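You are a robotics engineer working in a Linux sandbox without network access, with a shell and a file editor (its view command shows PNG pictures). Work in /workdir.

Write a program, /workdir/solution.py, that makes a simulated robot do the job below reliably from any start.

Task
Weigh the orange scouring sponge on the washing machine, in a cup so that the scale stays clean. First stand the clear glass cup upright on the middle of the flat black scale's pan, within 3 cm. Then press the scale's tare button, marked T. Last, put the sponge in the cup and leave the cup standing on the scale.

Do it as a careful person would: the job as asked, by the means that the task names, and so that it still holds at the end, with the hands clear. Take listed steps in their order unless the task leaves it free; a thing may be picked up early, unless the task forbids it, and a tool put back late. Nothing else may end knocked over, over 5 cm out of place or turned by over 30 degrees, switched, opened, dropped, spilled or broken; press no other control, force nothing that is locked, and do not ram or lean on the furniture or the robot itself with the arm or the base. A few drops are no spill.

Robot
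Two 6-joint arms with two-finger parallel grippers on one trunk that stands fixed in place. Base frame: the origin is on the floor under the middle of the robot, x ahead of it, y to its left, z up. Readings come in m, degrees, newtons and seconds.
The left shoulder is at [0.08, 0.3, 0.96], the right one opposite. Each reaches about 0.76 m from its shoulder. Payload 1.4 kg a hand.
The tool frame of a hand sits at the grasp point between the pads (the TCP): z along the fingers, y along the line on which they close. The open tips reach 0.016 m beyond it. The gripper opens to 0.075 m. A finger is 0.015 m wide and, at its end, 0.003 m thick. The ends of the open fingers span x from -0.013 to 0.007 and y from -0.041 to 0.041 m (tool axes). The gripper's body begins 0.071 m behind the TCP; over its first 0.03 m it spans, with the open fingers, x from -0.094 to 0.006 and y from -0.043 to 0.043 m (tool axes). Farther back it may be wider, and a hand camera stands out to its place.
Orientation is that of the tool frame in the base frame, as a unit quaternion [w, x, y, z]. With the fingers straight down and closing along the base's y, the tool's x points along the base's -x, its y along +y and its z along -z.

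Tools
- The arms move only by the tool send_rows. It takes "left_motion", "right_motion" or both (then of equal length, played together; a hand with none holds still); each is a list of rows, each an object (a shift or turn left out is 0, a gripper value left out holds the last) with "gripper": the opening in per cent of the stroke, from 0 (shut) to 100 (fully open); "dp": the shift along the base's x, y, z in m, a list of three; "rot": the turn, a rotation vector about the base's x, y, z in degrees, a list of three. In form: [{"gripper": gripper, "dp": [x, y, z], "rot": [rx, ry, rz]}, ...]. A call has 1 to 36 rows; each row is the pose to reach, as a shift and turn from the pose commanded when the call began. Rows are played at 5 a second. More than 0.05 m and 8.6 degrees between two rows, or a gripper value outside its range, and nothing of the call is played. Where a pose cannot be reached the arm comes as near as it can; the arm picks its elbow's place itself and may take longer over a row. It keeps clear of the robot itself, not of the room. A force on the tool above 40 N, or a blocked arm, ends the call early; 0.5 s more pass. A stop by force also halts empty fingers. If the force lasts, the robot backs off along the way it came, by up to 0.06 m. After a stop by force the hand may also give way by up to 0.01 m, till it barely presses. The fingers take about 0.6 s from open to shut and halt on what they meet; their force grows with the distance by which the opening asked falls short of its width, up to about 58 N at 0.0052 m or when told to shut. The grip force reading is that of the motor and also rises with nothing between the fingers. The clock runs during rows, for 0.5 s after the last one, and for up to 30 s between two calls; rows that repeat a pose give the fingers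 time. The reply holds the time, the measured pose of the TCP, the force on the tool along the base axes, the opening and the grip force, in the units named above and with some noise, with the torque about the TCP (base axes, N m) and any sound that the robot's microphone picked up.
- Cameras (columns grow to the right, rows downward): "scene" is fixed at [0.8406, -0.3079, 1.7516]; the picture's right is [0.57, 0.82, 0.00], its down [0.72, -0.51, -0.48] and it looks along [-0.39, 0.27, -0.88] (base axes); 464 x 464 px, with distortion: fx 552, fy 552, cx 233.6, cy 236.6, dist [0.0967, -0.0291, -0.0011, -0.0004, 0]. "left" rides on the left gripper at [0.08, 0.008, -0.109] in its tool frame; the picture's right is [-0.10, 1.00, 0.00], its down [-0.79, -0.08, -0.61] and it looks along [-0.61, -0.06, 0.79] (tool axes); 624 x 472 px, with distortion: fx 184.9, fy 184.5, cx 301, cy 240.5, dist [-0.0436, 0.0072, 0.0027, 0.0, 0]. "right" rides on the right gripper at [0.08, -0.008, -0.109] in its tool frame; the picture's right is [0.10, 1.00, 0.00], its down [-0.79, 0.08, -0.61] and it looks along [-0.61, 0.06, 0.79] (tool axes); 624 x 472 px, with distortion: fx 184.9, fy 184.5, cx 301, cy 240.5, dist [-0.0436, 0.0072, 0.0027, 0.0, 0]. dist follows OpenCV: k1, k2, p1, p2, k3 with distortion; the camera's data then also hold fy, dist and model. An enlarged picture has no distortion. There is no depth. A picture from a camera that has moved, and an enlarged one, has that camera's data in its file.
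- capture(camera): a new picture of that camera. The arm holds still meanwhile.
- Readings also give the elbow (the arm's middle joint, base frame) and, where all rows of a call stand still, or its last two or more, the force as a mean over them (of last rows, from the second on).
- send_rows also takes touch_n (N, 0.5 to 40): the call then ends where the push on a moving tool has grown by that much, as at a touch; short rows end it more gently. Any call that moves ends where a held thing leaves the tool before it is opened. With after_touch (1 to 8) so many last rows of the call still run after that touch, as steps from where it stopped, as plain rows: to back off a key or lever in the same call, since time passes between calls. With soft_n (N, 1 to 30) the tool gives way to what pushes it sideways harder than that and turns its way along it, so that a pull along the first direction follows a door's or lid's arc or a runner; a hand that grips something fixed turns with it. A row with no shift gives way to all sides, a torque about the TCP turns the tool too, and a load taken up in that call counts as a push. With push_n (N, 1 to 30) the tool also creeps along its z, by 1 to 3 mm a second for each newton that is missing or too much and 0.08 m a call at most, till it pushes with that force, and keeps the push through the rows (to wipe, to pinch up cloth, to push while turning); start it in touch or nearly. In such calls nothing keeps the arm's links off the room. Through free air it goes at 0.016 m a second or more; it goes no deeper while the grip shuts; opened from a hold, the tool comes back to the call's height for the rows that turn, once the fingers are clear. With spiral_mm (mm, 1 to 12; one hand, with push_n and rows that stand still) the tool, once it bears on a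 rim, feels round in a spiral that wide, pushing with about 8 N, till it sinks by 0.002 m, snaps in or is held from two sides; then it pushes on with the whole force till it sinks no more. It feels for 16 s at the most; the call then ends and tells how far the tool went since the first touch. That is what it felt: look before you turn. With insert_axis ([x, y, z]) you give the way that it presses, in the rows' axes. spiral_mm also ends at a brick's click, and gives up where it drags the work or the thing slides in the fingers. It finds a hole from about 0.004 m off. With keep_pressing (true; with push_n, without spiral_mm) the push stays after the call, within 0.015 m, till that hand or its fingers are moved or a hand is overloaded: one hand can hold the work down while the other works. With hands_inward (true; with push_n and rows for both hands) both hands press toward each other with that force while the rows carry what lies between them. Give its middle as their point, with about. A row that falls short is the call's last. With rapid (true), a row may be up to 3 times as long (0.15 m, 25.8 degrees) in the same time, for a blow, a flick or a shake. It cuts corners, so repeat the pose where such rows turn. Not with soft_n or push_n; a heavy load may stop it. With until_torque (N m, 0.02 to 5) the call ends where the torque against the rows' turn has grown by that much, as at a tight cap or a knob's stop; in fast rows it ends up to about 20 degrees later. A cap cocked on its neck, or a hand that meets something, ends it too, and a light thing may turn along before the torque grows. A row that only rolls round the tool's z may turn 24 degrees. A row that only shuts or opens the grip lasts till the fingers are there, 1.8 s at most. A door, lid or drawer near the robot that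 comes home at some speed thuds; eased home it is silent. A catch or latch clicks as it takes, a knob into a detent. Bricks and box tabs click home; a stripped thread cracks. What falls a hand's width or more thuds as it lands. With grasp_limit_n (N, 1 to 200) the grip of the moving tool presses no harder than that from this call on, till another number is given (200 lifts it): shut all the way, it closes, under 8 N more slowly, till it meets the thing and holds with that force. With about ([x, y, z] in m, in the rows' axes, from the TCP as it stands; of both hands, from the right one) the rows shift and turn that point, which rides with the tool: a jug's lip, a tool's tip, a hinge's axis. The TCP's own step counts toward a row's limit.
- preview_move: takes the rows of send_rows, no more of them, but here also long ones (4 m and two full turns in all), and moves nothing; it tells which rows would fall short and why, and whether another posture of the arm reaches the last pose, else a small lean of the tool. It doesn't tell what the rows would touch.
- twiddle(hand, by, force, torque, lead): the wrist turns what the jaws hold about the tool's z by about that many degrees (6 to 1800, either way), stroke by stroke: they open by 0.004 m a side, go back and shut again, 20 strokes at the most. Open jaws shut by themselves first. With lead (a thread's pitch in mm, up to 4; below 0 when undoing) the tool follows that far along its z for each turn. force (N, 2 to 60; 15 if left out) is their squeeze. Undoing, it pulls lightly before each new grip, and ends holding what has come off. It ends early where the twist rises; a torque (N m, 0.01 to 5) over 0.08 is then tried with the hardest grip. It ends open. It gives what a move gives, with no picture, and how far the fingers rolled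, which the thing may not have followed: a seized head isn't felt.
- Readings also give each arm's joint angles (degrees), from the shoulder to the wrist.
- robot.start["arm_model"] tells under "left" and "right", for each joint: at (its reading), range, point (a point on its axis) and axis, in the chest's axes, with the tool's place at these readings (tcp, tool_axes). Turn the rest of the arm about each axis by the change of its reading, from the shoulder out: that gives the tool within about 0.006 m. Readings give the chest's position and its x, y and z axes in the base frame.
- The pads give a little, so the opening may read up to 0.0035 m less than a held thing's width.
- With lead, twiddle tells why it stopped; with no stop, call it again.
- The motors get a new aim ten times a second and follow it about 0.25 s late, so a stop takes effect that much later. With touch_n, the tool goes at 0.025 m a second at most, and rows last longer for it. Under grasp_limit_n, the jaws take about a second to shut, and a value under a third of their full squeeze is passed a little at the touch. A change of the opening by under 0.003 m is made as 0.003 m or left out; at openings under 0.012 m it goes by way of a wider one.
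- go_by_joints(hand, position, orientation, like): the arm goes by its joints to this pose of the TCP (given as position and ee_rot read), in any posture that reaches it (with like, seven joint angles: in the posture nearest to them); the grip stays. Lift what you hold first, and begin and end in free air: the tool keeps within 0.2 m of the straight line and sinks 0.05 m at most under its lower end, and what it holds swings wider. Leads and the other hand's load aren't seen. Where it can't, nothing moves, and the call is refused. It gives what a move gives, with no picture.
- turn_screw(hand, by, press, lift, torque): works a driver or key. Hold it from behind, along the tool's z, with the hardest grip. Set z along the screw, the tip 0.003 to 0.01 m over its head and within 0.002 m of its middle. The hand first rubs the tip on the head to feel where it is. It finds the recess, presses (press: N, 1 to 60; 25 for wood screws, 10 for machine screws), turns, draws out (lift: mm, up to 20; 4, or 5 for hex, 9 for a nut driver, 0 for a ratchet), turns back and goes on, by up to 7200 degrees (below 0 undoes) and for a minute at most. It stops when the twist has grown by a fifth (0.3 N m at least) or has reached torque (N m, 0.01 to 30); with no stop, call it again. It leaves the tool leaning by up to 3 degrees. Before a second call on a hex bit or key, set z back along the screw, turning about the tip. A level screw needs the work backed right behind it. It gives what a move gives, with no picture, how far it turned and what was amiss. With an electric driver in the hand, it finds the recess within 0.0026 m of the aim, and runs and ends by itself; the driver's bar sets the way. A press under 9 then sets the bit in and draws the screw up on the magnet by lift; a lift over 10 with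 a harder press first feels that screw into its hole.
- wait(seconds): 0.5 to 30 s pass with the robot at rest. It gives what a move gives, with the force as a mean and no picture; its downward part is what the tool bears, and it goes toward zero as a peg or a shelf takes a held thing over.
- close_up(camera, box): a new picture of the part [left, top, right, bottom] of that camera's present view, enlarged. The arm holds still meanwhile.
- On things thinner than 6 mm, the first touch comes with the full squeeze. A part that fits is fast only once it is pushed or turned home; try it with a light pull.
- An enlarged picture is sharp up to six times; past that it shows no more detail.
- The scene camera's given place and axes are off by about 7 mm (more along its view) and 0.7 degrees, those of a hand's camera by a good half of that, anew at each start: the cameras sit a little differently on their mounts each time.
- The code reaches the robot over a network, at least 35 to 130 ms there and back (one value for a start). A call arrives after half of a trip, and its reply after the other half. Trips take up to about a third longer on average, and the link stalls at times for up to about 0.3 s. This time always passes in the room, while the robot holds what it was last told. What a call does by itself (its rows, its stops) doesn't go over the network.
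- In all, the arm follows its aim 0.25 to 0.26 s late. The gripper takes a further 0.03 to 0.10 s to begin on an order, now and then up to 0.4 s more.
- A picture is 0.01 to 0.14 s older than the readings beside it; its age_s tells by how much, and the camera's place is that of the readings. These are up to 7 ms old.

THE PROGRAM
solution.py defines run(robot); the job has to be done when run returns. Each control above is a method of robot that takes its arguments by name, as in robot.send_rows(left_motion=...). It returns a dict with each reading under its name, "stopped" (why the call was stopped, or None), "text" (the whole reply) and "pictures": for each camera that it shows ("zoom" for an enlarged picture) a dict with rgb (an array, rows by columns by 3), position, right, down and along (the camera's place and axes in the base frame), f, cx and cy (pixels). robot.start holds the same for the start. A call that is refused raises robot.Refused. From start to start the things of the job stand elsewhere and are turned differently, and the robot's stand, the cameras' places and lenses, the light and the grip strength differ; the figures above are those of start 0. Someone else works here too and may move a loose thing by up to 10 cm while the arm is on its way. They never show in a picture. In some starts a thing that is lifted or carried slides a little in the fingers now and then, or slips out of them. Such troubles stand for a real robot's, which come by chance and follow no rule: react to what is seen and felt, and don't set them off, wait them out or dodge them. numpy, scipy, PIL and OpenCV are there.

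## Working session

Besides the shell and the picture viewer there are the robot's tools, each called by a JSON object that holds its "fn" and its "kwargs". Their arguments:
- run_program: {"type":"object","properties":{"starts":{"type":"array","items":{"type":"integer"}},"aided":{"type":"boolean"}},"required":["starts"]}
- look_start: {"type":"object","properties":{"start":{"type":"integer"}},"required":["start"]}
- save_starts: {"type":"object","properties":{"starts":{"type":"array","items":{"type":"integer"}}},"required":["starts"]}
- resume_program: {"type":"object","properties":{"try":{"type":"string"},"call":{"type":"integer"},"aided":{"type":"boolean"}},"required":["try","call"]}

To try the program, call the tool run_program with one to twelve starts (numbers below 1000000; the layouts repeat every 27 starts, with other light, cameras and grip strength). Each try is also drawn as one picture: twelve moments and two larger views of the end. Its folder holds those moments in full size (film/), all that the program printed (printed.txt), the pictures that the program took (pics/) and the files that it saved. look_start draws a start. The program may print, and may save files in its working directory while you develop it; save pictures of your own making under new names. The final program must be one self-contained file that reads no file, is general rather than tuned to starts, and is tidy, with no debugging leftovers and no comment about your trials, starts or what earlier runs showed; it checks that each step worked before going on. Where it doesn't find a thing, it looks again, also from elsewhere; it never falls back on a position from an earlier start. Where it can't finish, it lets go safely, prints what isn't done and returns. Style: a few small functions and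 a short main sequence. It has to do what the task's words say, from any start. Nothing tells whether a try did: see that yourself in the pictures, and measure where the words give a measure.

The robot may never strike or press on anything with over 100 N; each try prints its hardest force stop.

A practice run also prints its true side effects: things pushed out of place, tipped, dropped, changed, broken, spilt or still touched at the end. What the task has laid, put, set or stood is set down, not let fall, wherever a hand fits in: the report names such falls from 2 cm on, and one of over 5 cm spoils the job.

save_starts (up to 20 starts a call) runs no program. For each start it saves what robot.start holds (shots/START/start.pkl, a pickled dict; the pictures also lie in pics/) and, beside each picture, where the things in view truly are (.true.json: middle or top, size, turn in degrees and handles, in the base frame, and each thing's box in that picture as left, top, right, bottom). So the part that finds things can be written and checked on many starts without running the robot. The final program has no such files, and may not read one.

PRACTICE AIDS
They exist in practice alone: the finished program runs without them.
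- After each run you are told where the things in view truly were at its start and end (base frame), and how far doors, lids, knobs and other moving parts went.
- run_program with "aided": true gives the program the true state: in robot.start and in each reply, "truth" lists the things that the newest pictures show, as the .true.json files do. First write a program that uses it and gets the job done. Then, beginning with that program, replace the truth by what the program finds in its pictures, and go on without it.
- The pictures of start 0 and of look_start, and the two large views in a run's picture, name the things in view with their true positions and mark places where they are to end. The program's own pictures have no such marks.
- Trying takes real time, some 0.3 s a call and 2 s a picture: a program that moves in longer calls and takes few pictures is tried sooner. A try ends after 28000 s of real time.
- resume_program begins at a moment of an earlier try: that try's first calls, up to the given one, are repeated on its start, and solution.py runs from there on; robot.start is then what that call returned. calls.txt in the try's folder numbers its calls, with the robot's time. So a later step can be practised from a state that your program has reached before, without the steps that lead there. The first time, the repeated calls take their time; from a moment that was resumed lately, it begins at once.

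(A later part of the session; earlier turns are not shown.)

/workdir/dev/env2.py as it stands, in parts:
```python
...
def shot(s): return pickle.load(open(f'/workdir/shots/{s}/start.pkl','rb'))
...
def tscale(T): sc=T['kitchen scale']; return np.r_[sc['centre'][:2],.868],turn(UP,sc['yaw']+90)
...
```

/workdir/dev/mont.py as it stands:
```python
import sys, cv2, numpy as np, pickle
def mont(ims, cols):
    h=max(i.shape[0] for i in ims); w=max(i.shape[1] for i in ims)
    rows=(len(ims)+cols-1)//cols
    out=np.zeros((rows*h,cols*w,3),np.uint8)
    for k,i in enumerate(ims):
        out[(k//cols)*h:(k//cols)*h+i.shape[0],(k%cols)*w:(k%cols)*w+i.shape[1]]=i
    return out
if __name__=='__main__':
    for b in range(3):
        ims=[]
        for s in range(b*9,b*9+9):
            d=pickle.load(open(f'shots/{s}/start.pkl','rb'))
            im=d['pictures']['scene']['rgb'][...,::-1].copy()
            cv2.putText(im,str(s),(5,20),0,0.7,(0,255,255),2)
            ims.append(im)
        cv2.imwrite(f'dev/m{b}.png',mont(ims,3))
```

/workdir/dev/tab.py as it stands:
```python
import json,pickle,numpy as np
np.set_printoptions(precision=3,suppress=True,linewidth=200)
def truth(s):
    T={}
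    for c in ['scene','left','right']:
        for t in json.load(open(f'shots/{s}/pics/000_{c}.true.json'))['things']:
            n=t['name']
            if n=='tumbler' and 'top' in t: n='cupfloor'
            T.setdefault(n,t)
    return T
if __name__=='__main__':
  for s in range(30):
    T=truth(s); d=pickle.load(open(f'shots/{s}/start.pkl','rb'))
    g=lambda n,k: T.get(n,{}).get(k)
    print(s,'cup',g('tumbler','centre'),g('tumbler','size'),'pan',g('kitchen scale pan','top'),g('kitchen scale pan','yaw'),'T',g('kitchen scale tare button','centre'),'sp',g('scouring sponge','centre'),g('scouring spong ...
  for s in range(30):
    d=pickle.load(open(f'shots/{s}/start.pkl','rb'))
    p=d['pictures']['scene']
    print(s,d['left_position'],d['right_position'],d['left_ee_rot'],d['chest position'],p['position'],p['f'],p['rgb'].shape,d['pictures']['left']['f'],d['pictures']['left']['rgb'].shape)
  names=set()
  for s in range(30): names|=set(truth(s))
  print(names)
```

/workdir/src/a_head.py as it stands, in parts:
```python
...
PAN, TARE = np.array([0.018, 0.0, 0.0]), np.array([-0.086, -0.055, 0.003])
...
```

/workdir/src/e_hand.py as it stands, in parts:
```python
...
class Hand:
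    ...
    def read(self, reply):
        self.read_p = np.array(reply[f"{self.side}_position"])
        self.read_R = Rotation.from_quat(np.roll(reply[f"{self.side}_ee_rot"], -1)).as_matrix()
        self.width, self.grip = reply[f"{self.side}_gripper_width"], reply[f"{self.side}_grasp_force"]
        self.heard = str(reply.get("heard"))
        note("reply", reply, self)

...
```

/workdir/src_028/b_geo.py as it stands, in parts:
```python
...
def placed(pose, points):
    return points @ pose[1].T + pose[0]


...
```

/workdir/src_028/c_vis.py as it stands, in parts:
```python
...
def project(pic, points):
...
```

```bash
cd /workdir && cat runs/030_start17/notes.txt; echo; cat runs/030_start26/notes.txt; echo; cat runs/029_start10/notes.txt; cat runs/029_start10/trace.txt | head -20
```

```text
scale S 0.54 0.8 at 594,-133,868
mount H 0.98 5.04 3.63 -1.71
locate H 0.86 162.0 -3.96 -0.09 -0.05 -0.43 -1.04 2.56
cups S 0.55 0.5 0.33
cup S 0.7 106.0 at 765,20,850 err 6,0,0 tilt 0
locate H 1.0 64.0 -0.81 -0.04 0.41 -0.04 -0.25 -0.19
cup H 0.67 106.0 at 767,23,853 err 8,3,3 tilt 0
cup H 0.62 96.0 at 767,23,854 err 8,3,4 tilt 0
cup H 0.65 96.0 at 767,23,854 err 8,3,4 tilt 0
steer 74 0,-1,0
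cup H 0.57 106.0 at 765,22,855 err 6,2,5 tilt 0
cup H 0.58 106.0 at 765,21,855 err 6,1,5 tilt 0
steer 74 2,1,-2
side S
step H
at 0.04 tcp-cup -53,-1,81 moved 0,0,0 w 75 g 0.0 q [25. 60. 42.  4. -0. -3.]
side S
step H
at 0.028 tcp-cup -41,0,82 moved 0,0,0 w 75 g 0.1 q [25. 64. 33.  8. -0. -3.]
side S
step H
at 0.02 tcp-cup -34,0,82 moved 0,0,0 w 75 g 0.2 q [25. 67. 27. 11. -0. -3.]
   closed w 0.072 g 0.1
side S
step H
at 0.014 tcp-cup -27,0,81 moved 1,0,0 w 75 g 0.2 q [25. 70. 21. 14. -0. -3.]
   closed w 0.0739 g 5.7
side S
step H
at 0.008 tcp-cup -21,0,82 moved 6,1,0 w 75 g 0.1 q [25. 74. 13. 17. -0. -3.]
   closed w 0.0746 g 6.2
side S
step H
at 0.002 tcp-cup -19,0,83 moved 9,0,0 w 75 g 0.1 q [25. 78.  6. 21. -0. -3.]
   closed w 0.0738 g 5.8
side S
step H
pulled tcp-cup -59,0,81 moved -30,1,0 w 73 g 5.1 q [25. 58. 46.  2. -0. -3.]
side S
step H
left tcp-cup -96,0,116 moved -30,1,0 w 75 g 0.0 q [25. 46. 58.  2. -0. -3.]

scale S 0.48 0.73 at 583,-132,868
mount H 0.94 -1.63 -5.17 -0.55
locate H 0.77 162.0 6.83 3.56 4.03 2.91 -1.84 -2.04
cups S 0.73 0.3 0.3
cup S 0.62 106.0 at 781,-36,860 err 1,4,10 tilt 0
locate H 1.0 69.0 2.37 0.82 4.19 -0.75 -0.78 0.03
cup H 0.64 106.0 at 770,-38,855 err -10,2,5 tilt 0
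cup H 0.46 106.0 at 783,-40,847 err 3,0,-3 tilt 0
cup H 0.61 106.0 at 774,-43,853 err -6,-3,3 tilt 0
steer 69 -4,5,2
cup H 0.41 106.0 at 768,-40,857 err -12,0,7 tilt 0
cup H 0.38 106.0 at 763,-42,860 err -17,-2,10 tilt 0
steer 69 7,5,-5
side S
step H
at 0.04 tcp-cup -54,0,66 moved 0,0,0 w 75 g 0.1 q [19. 56. 46.  6.  1.  2.]
side S
step H
at 0.028 tcp-cup -42,0,67 moved 0,0,0 w 75 g 0.1 q [19. 60. 38. 10.  2.  2.]
side S
step H
at 0.02 tcp-cup -35,1,63 moved 0,0,0 w 75 g 0.0 q [19. 63. 33. 13.  2.  2.]
   closed w 0.072 g 0.0
side S
step H
at 0.014 tcp-cup -28,0,66 moved 0,0,0 w 75 g 0.1 q [19. 66. 27. 15.  2.  2.]
   closed w 0.072 g 0.1
side S
step H
at 0.008 tcp-cup -22,3,69 moved 3,-3,0 w 75 g 0.1 q [20. 69. 20. 19.  2.  2.]
   closed w 0.072 g 0.1
side S
step H
at 0.002 tcp-cup -16,2,67 moved 7,-9,0 w 75 g 0.1 q [19. 73. 12. 23.  2.  2.]
   closed w 0.0709 g 0.0
side S
step H
pulled tcp-cup -58,-2,59 moved 8,-10,0 w 71 g 0.0 q [19. 56. 47.  6.  2.  2.]
side S
step H
left tcp-cup -94,-2,94 moved 8,-10,0 w 75 g 0.0 q [19. 44. 59.  6.  2.  2.]

   ! 2.0 stopped in row 8 (left hand): the arm was blocked (forearm on somethin None w 75
scale S 0.58 0.92 at 499,131,868
   ! 6.9 stopped in row 3 (left hand): the arm was blocked; the commanded pose  None w 75
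mount H 0.92 9.83 1.98 -3.5
locate H 0.43 162.0 79.07 -22.46 8.29 -1.87 0.45 -2.35
   ! 9.7 stopped in row 3 (left hand): the arm was blocked (forearm on somethin None w 75
scale S 0.59 0.92 at 499,131,868
   ! 11.8 stopped in row 3 (left hand): the arm was blocked (forearm on somethin None w 75
mount H 0.92 0.05 -0.04 -0.19
locate H 0.38 162.0 67.44 -27.57 12.2 -1.3 0.38 -0.92
   ! 14.8 stopped in row 3 (left hand): the arm was blocked (forearm on somethin None w 75
scale S 0.58 0.92 at 499,131,868
   ! 16.9 stopped in row 3 (left hand): the arm was blocked (forearm on somethin None w 75
mount H 0.92 -0.01 0.02 0.08
locate H 0.37 162.0 69.7 -24.74 9.51 -1.11 -0.65 -1.08
   ! 19.6 stopped in row 3 (left hand): the arm was blocked (forearm on somethin None w 75
   ! 20.7 stopped in row 3 (left hand): the arm was blocked (forearm on somethin None w 75
0 t2.0 p 279,299,917 p-aim 19,0,-93 load 0 dq [ -0.3 -19.7  37.3 -41.2   0.    0.5] q [ -0. -39. 137.  44.   0.   0.] J [0.4, -39.2, 0.0, 150.3, 30.2, 90.3, -0.4] w 75
1 t4.8 p 258,-300,1009 p-aim -2,0,-1 load 0 dq [-0.  -0.2  0.4  0.2 -0.1  0.1] q [ -0. -20. 100.  85.  -0.   0.] J [-0.1, -19.6, 0.0, 113.4, 71.7, 90.1, 0.1] w 75
2 t6.9 p 277,295,915 p-aim -110,121,-115 load 0 dq [ 19.1 -47.4  66.8 -36.6   0.8  -0.1] q [ -2. -38. 136.  45.   1.  -0.] J [2.1, -38.2, 0.0, 149.9, 31.1, 90.9, 0.2] w 75
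5 t9.7 p 279,293,914 p-aim 19,-6,-96 load 0 dq [ -2.3 -18.1  36.9 -41.1   1.   -0.5] q [ -2. -38. 136.  44.   1.  -1.] J [2.4, -37.4, 0.0, 149.8, 30.3, 91.0, 0.5] w 75
7 t11.8 p 275,291,911 p-aim -70,69,-119 load 0 dq [ 12.  -33.9  53.5 -35.2   1.5  -1. ] q [ -3. -37. 136.  46.   1.  -1.] J [3.2, -36.9, 0.0, 149.5, 31.8, 91.5, 1.0] w 75
10 t14.8 p 277,292,912 p-aim 17,-8,-98 load 0 dq [ -3.  -17.3  36.4 -40.1   1.4  -1.1] q [ -3. -37. 136.  45.   1.  -1.] J [3.0, -36.8, 0.0, 149.4, 31.4, 91.4, 1.0] w 75
12 t16.9 p 274,291,912 p-aim -143,162,-118 load 0 dq [ 22.1 -57.   80.2 -38.5   1.9  -1.6] q [ -3. -37. 136.  46.   2.  -2.] J [3.4, -36.8, 0.0, 149.3, 32.2, 91.8, 1.6] w 75
15 t19.6 p 276,291,913 p-aim 16,-8,-97 load 0 dq [ -3.1 -17.3  36.1 -39.6   1.4  -1.3] q [ -3. -37. 135.  46.   1.  -1.] J [3.1, -36.8, 0.0, 149.2, 31.7, 91.5, 1.3] w 75
16 t20.7 p 276,291,913 p-aim 16,-9,-97 load 0 dq [ -3.  -17.3  36.2 -39.6   1.1  -1.2] q [ -3. -37. 135.  46.   1.  -1.] J [3.1, -36.8, 0.0, 149.2, 31.7, 91.2, 1.2] w 75
17 t22.1 p 258,-301,1008 p-aim -2,-1,-2 load 0 dq [-0.1  0.1  0.3  0.2 -0.1 -0. ] q [ -0. -19. 100.  85.  -0.   0.] J [-0.1, -19.4, 0.0, 113.4, 71.6, 90.1, 0.0] w 75
```

```bash
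cd /workdir && cat dev/t31.py dev/env2.py dev/t30.py
```

```text
exec(open('/workdir/dev/env2.py').read())
rng=np.random.default_rng(0); G={}
for run in sorted(glob.glob('/workdir/runs/02[89]_*')):
    run=run.split('/')[-1]; L=log(run); hov=None
    C=[(i,l) for i,l in enumerate(L) if l['tag']=='cup']
    if run[-2:] in('t0','26'): C=C[:12]
    for i,l in C:
        t=tfoot(l['truth']); sp=l['truth'].get('scouring sponge'); inside=sp is not None and apart(np.array(sp['centre']),t)<.03 and sp['centre'][2]<.99
        pos=apart(t,l['place'])<.036 and not (l['vals'][0]<.3)
        kind='S' if 'R' not in l else 'carry' if l['width']<.012 and t[2]>.872 else 'hover' if l['p'][2]>1.02 and l['R'][2,2]<-.68 else 'near'
        t0=time.time(); check_cup(Fixed(l['pic']),l['place']+rng.uniform(-.004,.004,3)); _,pl,v=NOTES[-1]
        G.setdefault((kind,'pos' if pos else 'neg',inside),[]).append((l['vals'][0],v[0],*(pl-l['place'])*1000,time.time()-t0))
for k,v in sorted(G.items()):
    v=np.array(v); print(k,len(v),'old',np.percentile(v[:,0],[0,10,50,100]).round(2),'new',np.percentile(v[:,1],[0,10,50,100]).round(2),'d',v[:,2:5].mean(0).round(1),v[:,2:5].std(0).round(1),v[:,5].mean().round(2))
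import sys,pickle,json,glob,time
sys.path.insert(0,'/workdir/dev')
from mont import mont
from tab import truth
for f in sorted(glob.glob('/workdir/src/[a-f]_*.py')): exec(open(f).read())
NOTES=[]
def note(tag,pic,cam,place=None,*vals): NOTES.append((tag,place,np.round(vals,2)))
def shot(s): return pickle.load(open(f'/workdir/shots/{s}/start.pkl','rb'))
def log(run):
    L=pickle.load(open(f'/workdir/runs/{run}/log.pkl','rb'))
    for l in L:
        if l['pic']['rgb'].ndim<3: l['pic']['rgb']=cv2.imdecode(l['pic']['rgb'],1)
    return L
class Fixed:
    def __init__(s,pic): s.pic=pic
    def look(s,points=None): return s.pic
def tscale(T): sc=T['kitchen scale']; return np.r_[sc['centre'][:2],.868],turn(UP,sc['yaw']+90)
def tfoot(T): return np.array(T['tumbler']['centre'])-[0,0,.046]
def draw(pic,lines,sc=1,im=None,col=(0,255,0)):
    if im is None: im=cv2.resize((255*(pic['rgb'][...,::-1]/255.)**0.75).astype(np.uint8),None,fx=sc,fy=sc,interpolation=cv2.INTER_CUBIC)
    for e in np.clip((project(pic,lines)+0.5)*sc-0.5,-3000,3000): cv2.line(im,tuple(np.round(e[0]*16).astype(int)),tuple(np.round((e[0]*0.5+e[1]*0.5)*16).astype(int)),col,1,cv2.LINE_AA,4)
    return im
import sys; sys.argv=['','0.0027']
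exec(open('/workdir/dev/t29.py').read().split("for run,idx")[0])
ims=[]
for run in('030_start26','030_start17'):
    L=log(run); cup=[l for l in L if l['tag']=='cup' and 'R' in l][0]['place']; t0=tfoot(L[4]['truth'])
    for k,l in enumerate([l for l in L if l['tag']=='step'][:6]):
        A=turn(UP,np.degrees(np.arctan2(l['R'][1,2],l['R'][0,2]))); moved=tfoot(l['truth'])-t0
        res,sight=fit(l['pic'],cup+moved,(-3,-1.5,0,1.5,3)); b=max(res,key=lambda r:r[0])
        print(run[9:],k,round(b[0],2),'roll',b[2],'seen-expected',np.round(A.T@(b[1]-cup-moved)*1000),'tcp-seen',np.round(A.T@(l['p']-b[1])*1000),' '.join(f"{int(r[0]*100)}" for r in res[3:-2]))
        if k in(1,3,5):
            one=strokes(FINGER,.003)+[0,l['width']/2,0]; im=draw(l['pic'],b[1]+cup_strokes(b[1],l['pic']['position']))
            ims.append(cv2.resize(draw(l['pic'],placed((l['p'],l['R']),np.concatenate([one,one*[1,-1,1]])),im=im,col=(0,255,255)),(420,318),interpolation=cv2.INTER_AREA))
cv2.imwrite('/workdir/dev/m.png',mont(ims,3))
```

```bash
cd /workdir && ls shots/10 shots/10/pics runs/029_start10 runs/029_start10/film; cat runs/029_start10/calls.txt | cut -c1-200 | head; cat dev/tab.py; python3 - <<'E'
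import pickle
s=pickle.load(open('shots/10/start.pkl','rb'))
print(s['text'][:1500])
E
```

```text
runs/029_start10:
calls.txt
film
film.png
log.pkl
notes.txt
pics
printed.txt
solution.py
trace.txt

runs/029_start10/film:
00_0s.png
01_5s.png
02_5s.png
03_5s.png
04_10s.png
05_10s.png
06_10s.png
07_15s.png
08_15s.png
09_21s.png
10_21s.png
11_22s.png

shots/10:
pics
start.pkl

shots/10/pics:
000_left.json
000_left.png
000_left.true.json
000_right.json
000_right.png
000_right.true.json
000_scene.json
000_scene.png
000_scene.true.json
1 2.0 s send_rows
2 4.8 s send_rows
3 4.9 s capture
4 5.0 s capture
5 6.9 s send_rows
6 7.0 s close_up
7 7.2 s capture
8 9.7 s send_rows
9 9.8 s capture
10 10.0 s capture
import json,pickle,numpy as np
np.set_printoptions(precision=3,suppress=True,linewidth=200)
def truth(s):
    T={}
    for c in ['scene','left','right']:
        for t in json.load(open(f'shots/{s}/pics/000_{c}.true.json'))['things']:
            n=t['name']
            if n=='tumbler' and 'top' in t: n='cupfloor'
            T.setdefault(n,t)
    return T
if __name__=='__main__':
  for s in range(30):
    T=truth(s); d=pickle.load(open(f'shots/{s}/start.pkl','rb'))
    g=lambda n,k: T.get(n,{}).get(k)
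    print(s,'cup',g('tumbler','centre'),g('tumbler','size'),'pan',g('kitchen scale pan','top'),g('kitchen scale pan','yaw'),'T',g('kitchen scale tare button','centre'),'sp',g('scouring sponge','centre'),g('scouring sponge','top_z'),'bk',g('soap basket','yaw'),'pw',g('washing powder box','yaw'))
  for s in range(30):
    d=pickle.load(open(f'shots/{s}/start.pkl','rb'))
    p=d['pictures']['scene']
    print(s,d['left_position'],d['right_position'],d['left_ee_rot'],d['chest position'],p['position'],p['f'],p['rgb'].shape,d['pictures']['left']['f'],d['pictures']['left']['rgb'].shape)
  names=set()
  for s in range(30): names|=set(truth(s))
  print(names)
clock: 0.0
left_position: [0.3099, 0.2988, 0.8883]
left_ee_rot: [0.483, 0.003, 0.875, -0.001]
left_wrist_force: [0.1, -0.8, 0.5]
left_wrist_torque: [-0.02, 0.03, 0.01]
left_gripper_width: 0.0749
left_grasp_force: 0.1
left_joint angles: [0.3, -43.8, 0.0, 170.2, -4.3, 90.0, 0.0]
left_elbow: [-0.1031, 0.3011, 1.151]
right_position: [0.3938, -0.3009, 0.8847]
right_ee_rot: [-0.007, 0.0, 1.0, 0.003]
right_wrist_force: [-0.1, -0.8, 0.2]
right_wrist_torque: [0.06, -0.01, 0.01]
right_gripper_width: 0.0749
right_grasp_force: 0.1
right_joint angles: [-0.3, 26.8, 0.0, 93.4, 60.6, 89.7, -0.2]
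right_elbow: [0.1989, -0.3008, 1.196]
chest position: [0.0001, -0.0001, 0.96]
chest axes: [[1.0, 0.0, 0.0], [0.0, 1.0, 0.0], [0.0, 0.0, 1.0]]
```

```bash
cd /workdir && python3 - <<'E'
import cv2,numpy as np
a=cv2.imread('runs/029_start10/film/00_0s.png');b=cv2.imread('runs/029_start10/film/02_5s.png');c=cv2.imread('shots/10/pics/000_scene.png');d=cv2.imread('shots/10/pics/000_right.png')
print(a.shape,c.shape)
f=lambda im:cv2.resize(im,(600,480))
cv2.imwrite('dev/m.png',np.vstack([np.hstack([f(a),f(b)]),np.hstack([f(c),f(d)])]))
E
```

```text
(400, 640, 3) (464, 464, 3)
```

View /workdir/dev/m.png

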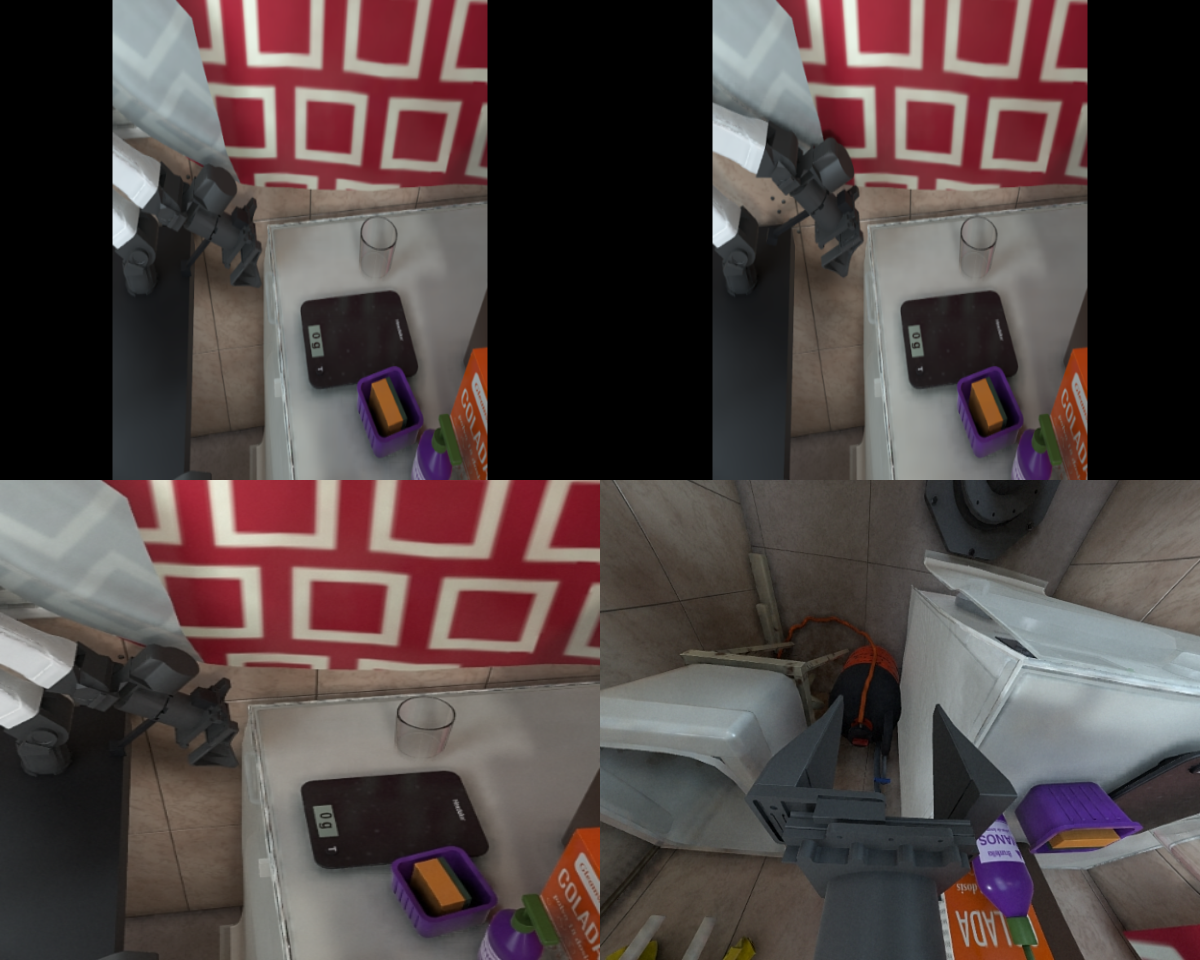

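```bash
cd /workdir && python3 - <<'E'
exec(open('/workdir/dev/env2.py').read())
ims=[]
for s in range(40):
    try: T=truth(s); sc=tscale(T)
    except Exception as e: continue
    d=shot(s); pan=placed(sc,PAN); P=d['pictures']['scene']
    b=sc[1].T@(np.array([.08,.3,.96])-pan)
    uv=project(P,pan+sc[1]@np.array([-.22,.2,.32]))
    if s<27: print(s,'base rel',b.round(3),'cam rel',(sc[1].T@(P['position']-pan)).round(2),uv.round(),d['left_position'],d['left_joint angles'][1],d['right_position'],d['right_joint angles'][1])
    if s<27 and (uv>-10).all() and (uv<470).all():
        im=np.ascontiguousarray(P['rgb'][...,::-1]); cv2.putText(im,str(s),(5,20),0,.7,(0,255,255),2); ims.append(cv2.resize(im,(400,400)))
cv2.imwrite('dev/m.png',mont(ims[:8],4))
E
```

```text
0 base rel [-0.683 -0.052  0.092] cam rel [0.28 0.06 0.88] [411. 122.] [0.3066, 0.2988, 0.8849] 7.9 [0.3058, -0.3001, 0.8842] 7.9
1 base rel [-0.598  0.13   0.092] cam rel [-0.28 -0.78  0.75] [167. 129.] [0.4002, 0.2994, 0.9] 26.4 [0.3981, -0.3032, 0.8844] 26.8
2 base rel [-0.448 -0.02   0.092] cam rel [-0.15 -0.89  0.78] [191. 126.] [0.3058, 0.2997, 0.8848] 7.9 [0.3976, -0.298, 0.8845] 26.8
3 base rel [-0.448 -0.02   0.092] cam rel [-0.17 -0.94  0.73] [184. 132.] [0.3059, 0.2998, 0.8852] 7.8 [0.3993, -0.3022, 0.8846] 26.8
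4 base rel [-0.448 -0.02   0.092] cam rel [-0.04 -0.79  0.88] [218. 117.] [0.3059, 0.3002, 0.8849] 7.9 [0.3976, -0.3001, 0.8842] 26.8
5 base rel [-0.683 -0.052  0.092] cam rel [-0.81  0.1   0.76] [ 91. 159.] [0.3066, 0.3006, 0.8847] 7.8 [0.3061, -0.3004, 0.8843] 8.0
6 base rel [-0.448  0.03   0.092] cam rel [ 0.04 -0.79  0.81] [238. 109.] [0.307, 0.2983, 0.8851] 7.9 [0.3972, -0.2978, 0.8846] 26.8
7 base rel [-0.448 -0.02   0.092] cam rel [-0.24 -0.85  0.82] [193.  88.] [0.3061, 0.3026, 0.8846] 7.9 [0.397, -0.2999, 0.884] 26.9
8 base rel [-0.448 -0.02   0.092] cam rel [-0.07 -0.72  0.93] [215. 102.] [0.3053, 0.2979, 0.8845] 7.9 [0.3941, -0.2978, 0.8843] 26.9
9 base rel [-0.683 -0.052  0.092] cam rel [ 0.25 -0.19  0.85] [344.  94.] [0.3028, 0.3001, 0.8873] 7.7 [0.3082, -0.2997, 0.8837] 8.0
10 base rel [-0.448  0.18   0.092] cam rel [-0.22 -0.6   0.86] [169. 108.] [0.3099, 0.2988, 0.8883] -43.8 [0.3938, -0.3009, 0.8847] 26.8
11 base rel [-0.448 -0.02   0.092] cam rel [-0.12 -0.76  0.92] [196. 119.] [0.3065, 0.3001, 0.8844] 7.9 [0.3992, -0.2997, 0.8845] 26.8
12 base rel [-0.448 -0.02   0.092] cam rel [-0.08 -0.95  0.72] [195. 126.] [0.3062, 0.3007, 0.8854] 7.8 [0.3974, -0.2996, 0.8847] 26.7
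13 base rel [-0.448  0.03   0.092] cam rel [-0.03 -0.91  1.18] [220. 133.] [0.3939, 0.3024, 0.8921] 26.3 [0.3983, -0.3007, 0.8843] 26.8
14 base rel [-0.598  0.13   0.092] cam rel [ 0.12 -0.83  0.63] [249. 121.] [0.3988, 0.2976, 0.8854] 26.7 [0.3983, -0.3023, 0.8847] 26.7
15 base rel [-0.498 -0.02   0.092] cam rel [-0.09 -0.72  0.95] [208. 117.] [0.3995, 0.2974, 0.8853] 26.7 [0.3967, -0.3011, 0.8843] 26.8
16 base rel [-0.448 -0.02   0.092] cam rel [-0.01 -0.85  0.84] [205. 111.] [0.3934, 0.3022, 0.8891] 26.5 [0.3983, -0.3036, 0.8842] 26.8
17 base rel [-0.683 -0.052  0.092] cam rel [ 0.18 -0.5   0.75] [269.  88.] [0.3066, 0.2995, 0.8846] 7.9 [0.3059, -0.3001, 0.8841] 7.9
18 base rel [-0.683 -0.052  0.092] cam rel [ 0.18 -0.42  0.86] [243.  70.] [0.3054, 0.2979, 0.8838] 8.0 [0.3036, -0.2998, 0.8845] 8.0
19 base rel [-0.548  0.08   0.092] cam rel [ 0.03 -0.69  0.88] [218.  89.] [0.3975, 0.3012, 0.8854] 26.6 [0.3974, -0.2988, 0.884] 26.8
20 base rel [-0.683 -0.052  0.092] cam rel [ 0.18 -0.48  0.77] [297.  66.] [0.3053, 0.3023, 0.8871] 7.7 [0.3065, -0.3013, 0.8846] 7.9
21 base rel [-0.683 -0.101  0.092] cam rel [-0.16 -0.6   0.8 ] [202. 107.] [0.3975, 0.2977, 0.8855] 26.7 [0.3061, -0.3023, 0.8843] 7.9
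22 base rel [-0.683 -0.052  0.092] cam rel [ 0.19 -0.28  0.87] [326.  69.] [0.3056, 0.3001, 0.8853] 7.8 [0.3063, -0.3008, 0.8845] 7.9
23 base rel [-0.448  0.03   0.092] cam rel [-0.09 -0.88  0.72] [206. 122.] [0.3062, 0.2999, 0.8847] 7.8 [0.3938, -0.3003, 0.8845] 26.9
24 base rel [-0.683 -0.052  0.092] cam rel [ 0.22 -0.24  0.88] [341.  73.] [0.3064, 0.3025, 0.8851] 7.9 [0.307, -0.3025, 0.8845] 7.9
25 base rel [-0.683 -0.052  0.092] cam rel [ 0.28 -0.01  0.84] [379. 128.] [0.3063, 0.2982, 0.8852] 7.9 [0.3063, -0.2997, 0.8843] 8.0
26 base rel [-0.683 -0.052  0.092] cam rel [0.29 0.18 0.86] [427. 151.] [0.3062, 0.298, 0.8853] 7.8 [0.3082, -0.3015, 0.8845] 7.9
```

View /workdir/dev/m.png

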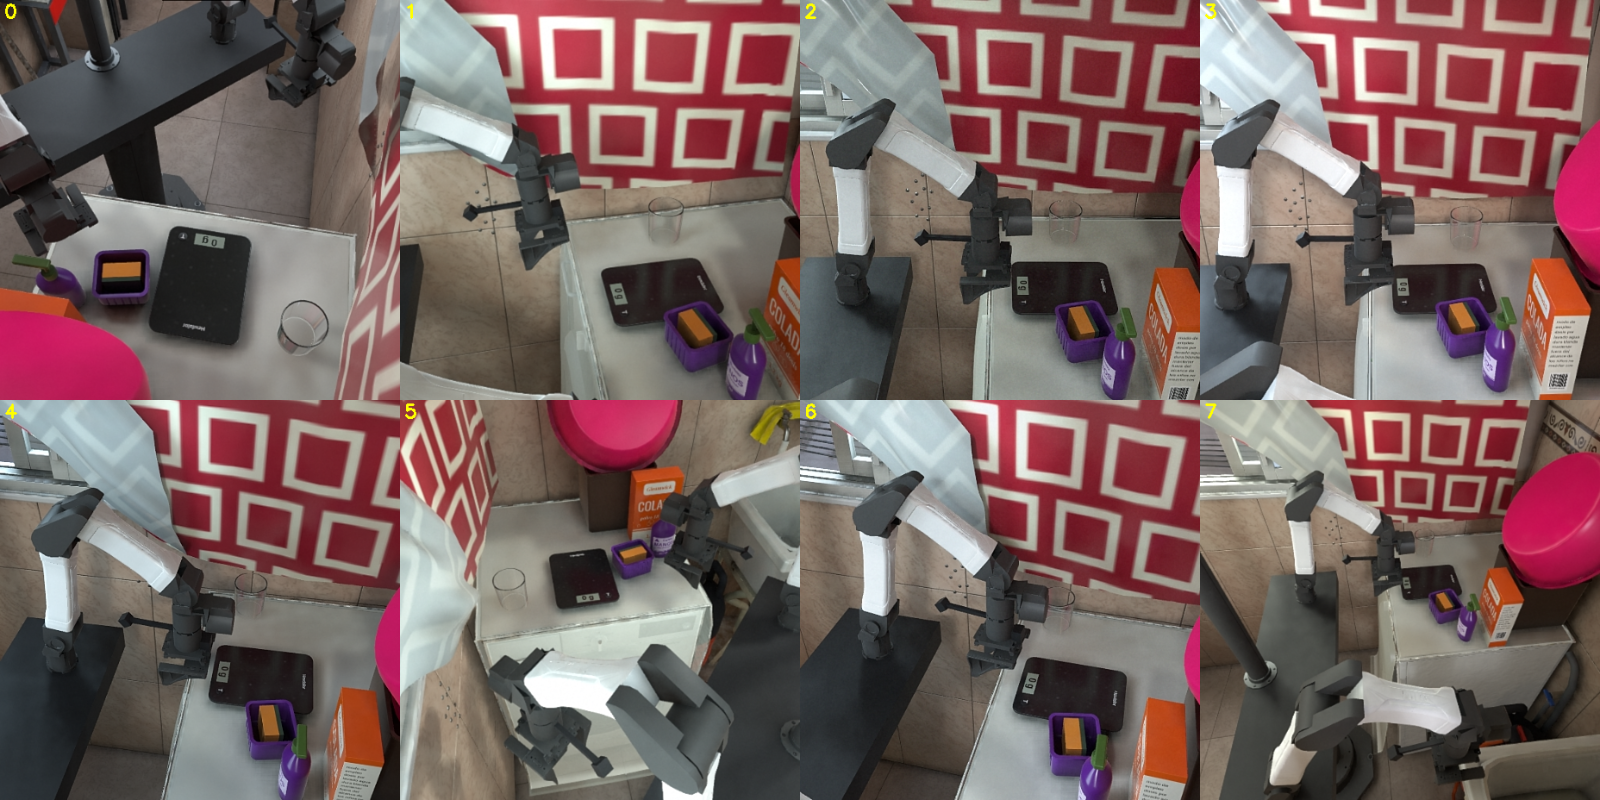

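```bash
cd /workdir && python3 - <<'E'
exec(open('/workdir/dev/env2.py').read())
ims=[]
for s in (5,10,14,0):
    T=truth(s); sc=tscale(T); d=shot(s); pan=placed(sc,PAN); P=d['pictures']['scene']; pan[2]=0
    im=cv2.resize(np.ascontiguousarray(P['rgb'][...,::-1]),None,fx=1.5,fy=1.5,interpolation=cv2.INTER_CUBIC)
    for y,col in ((.16,(0,255,0)),(.2,(0,255,255))):
        if s in(10,14) and y==.16: continue
        for z in (1.1,1.2,1.3):
            for x in (-.5,-.4,-.3,-.2):
                uv=project(P,pan+sc[1]@np.array([x,y,z]))*1.5
                cv2.circle(im,tuple(uv.astype(int)),2,col,-1); 
                if y==.2: cv2.putText(im,f"{-x*10:.0f},{z}",tuple((uv+[3,-3]).astype(int)),0,.35,(255,0,0),1)
    ims.append(im[:480,:480] if s!=0 else im[:480,-480:])
cv2.imwrite('dev/m.png',cv2.resize(mont(ims,2),None,fx=1.3,fy=1.3))
E
```

```text
(no output)
```

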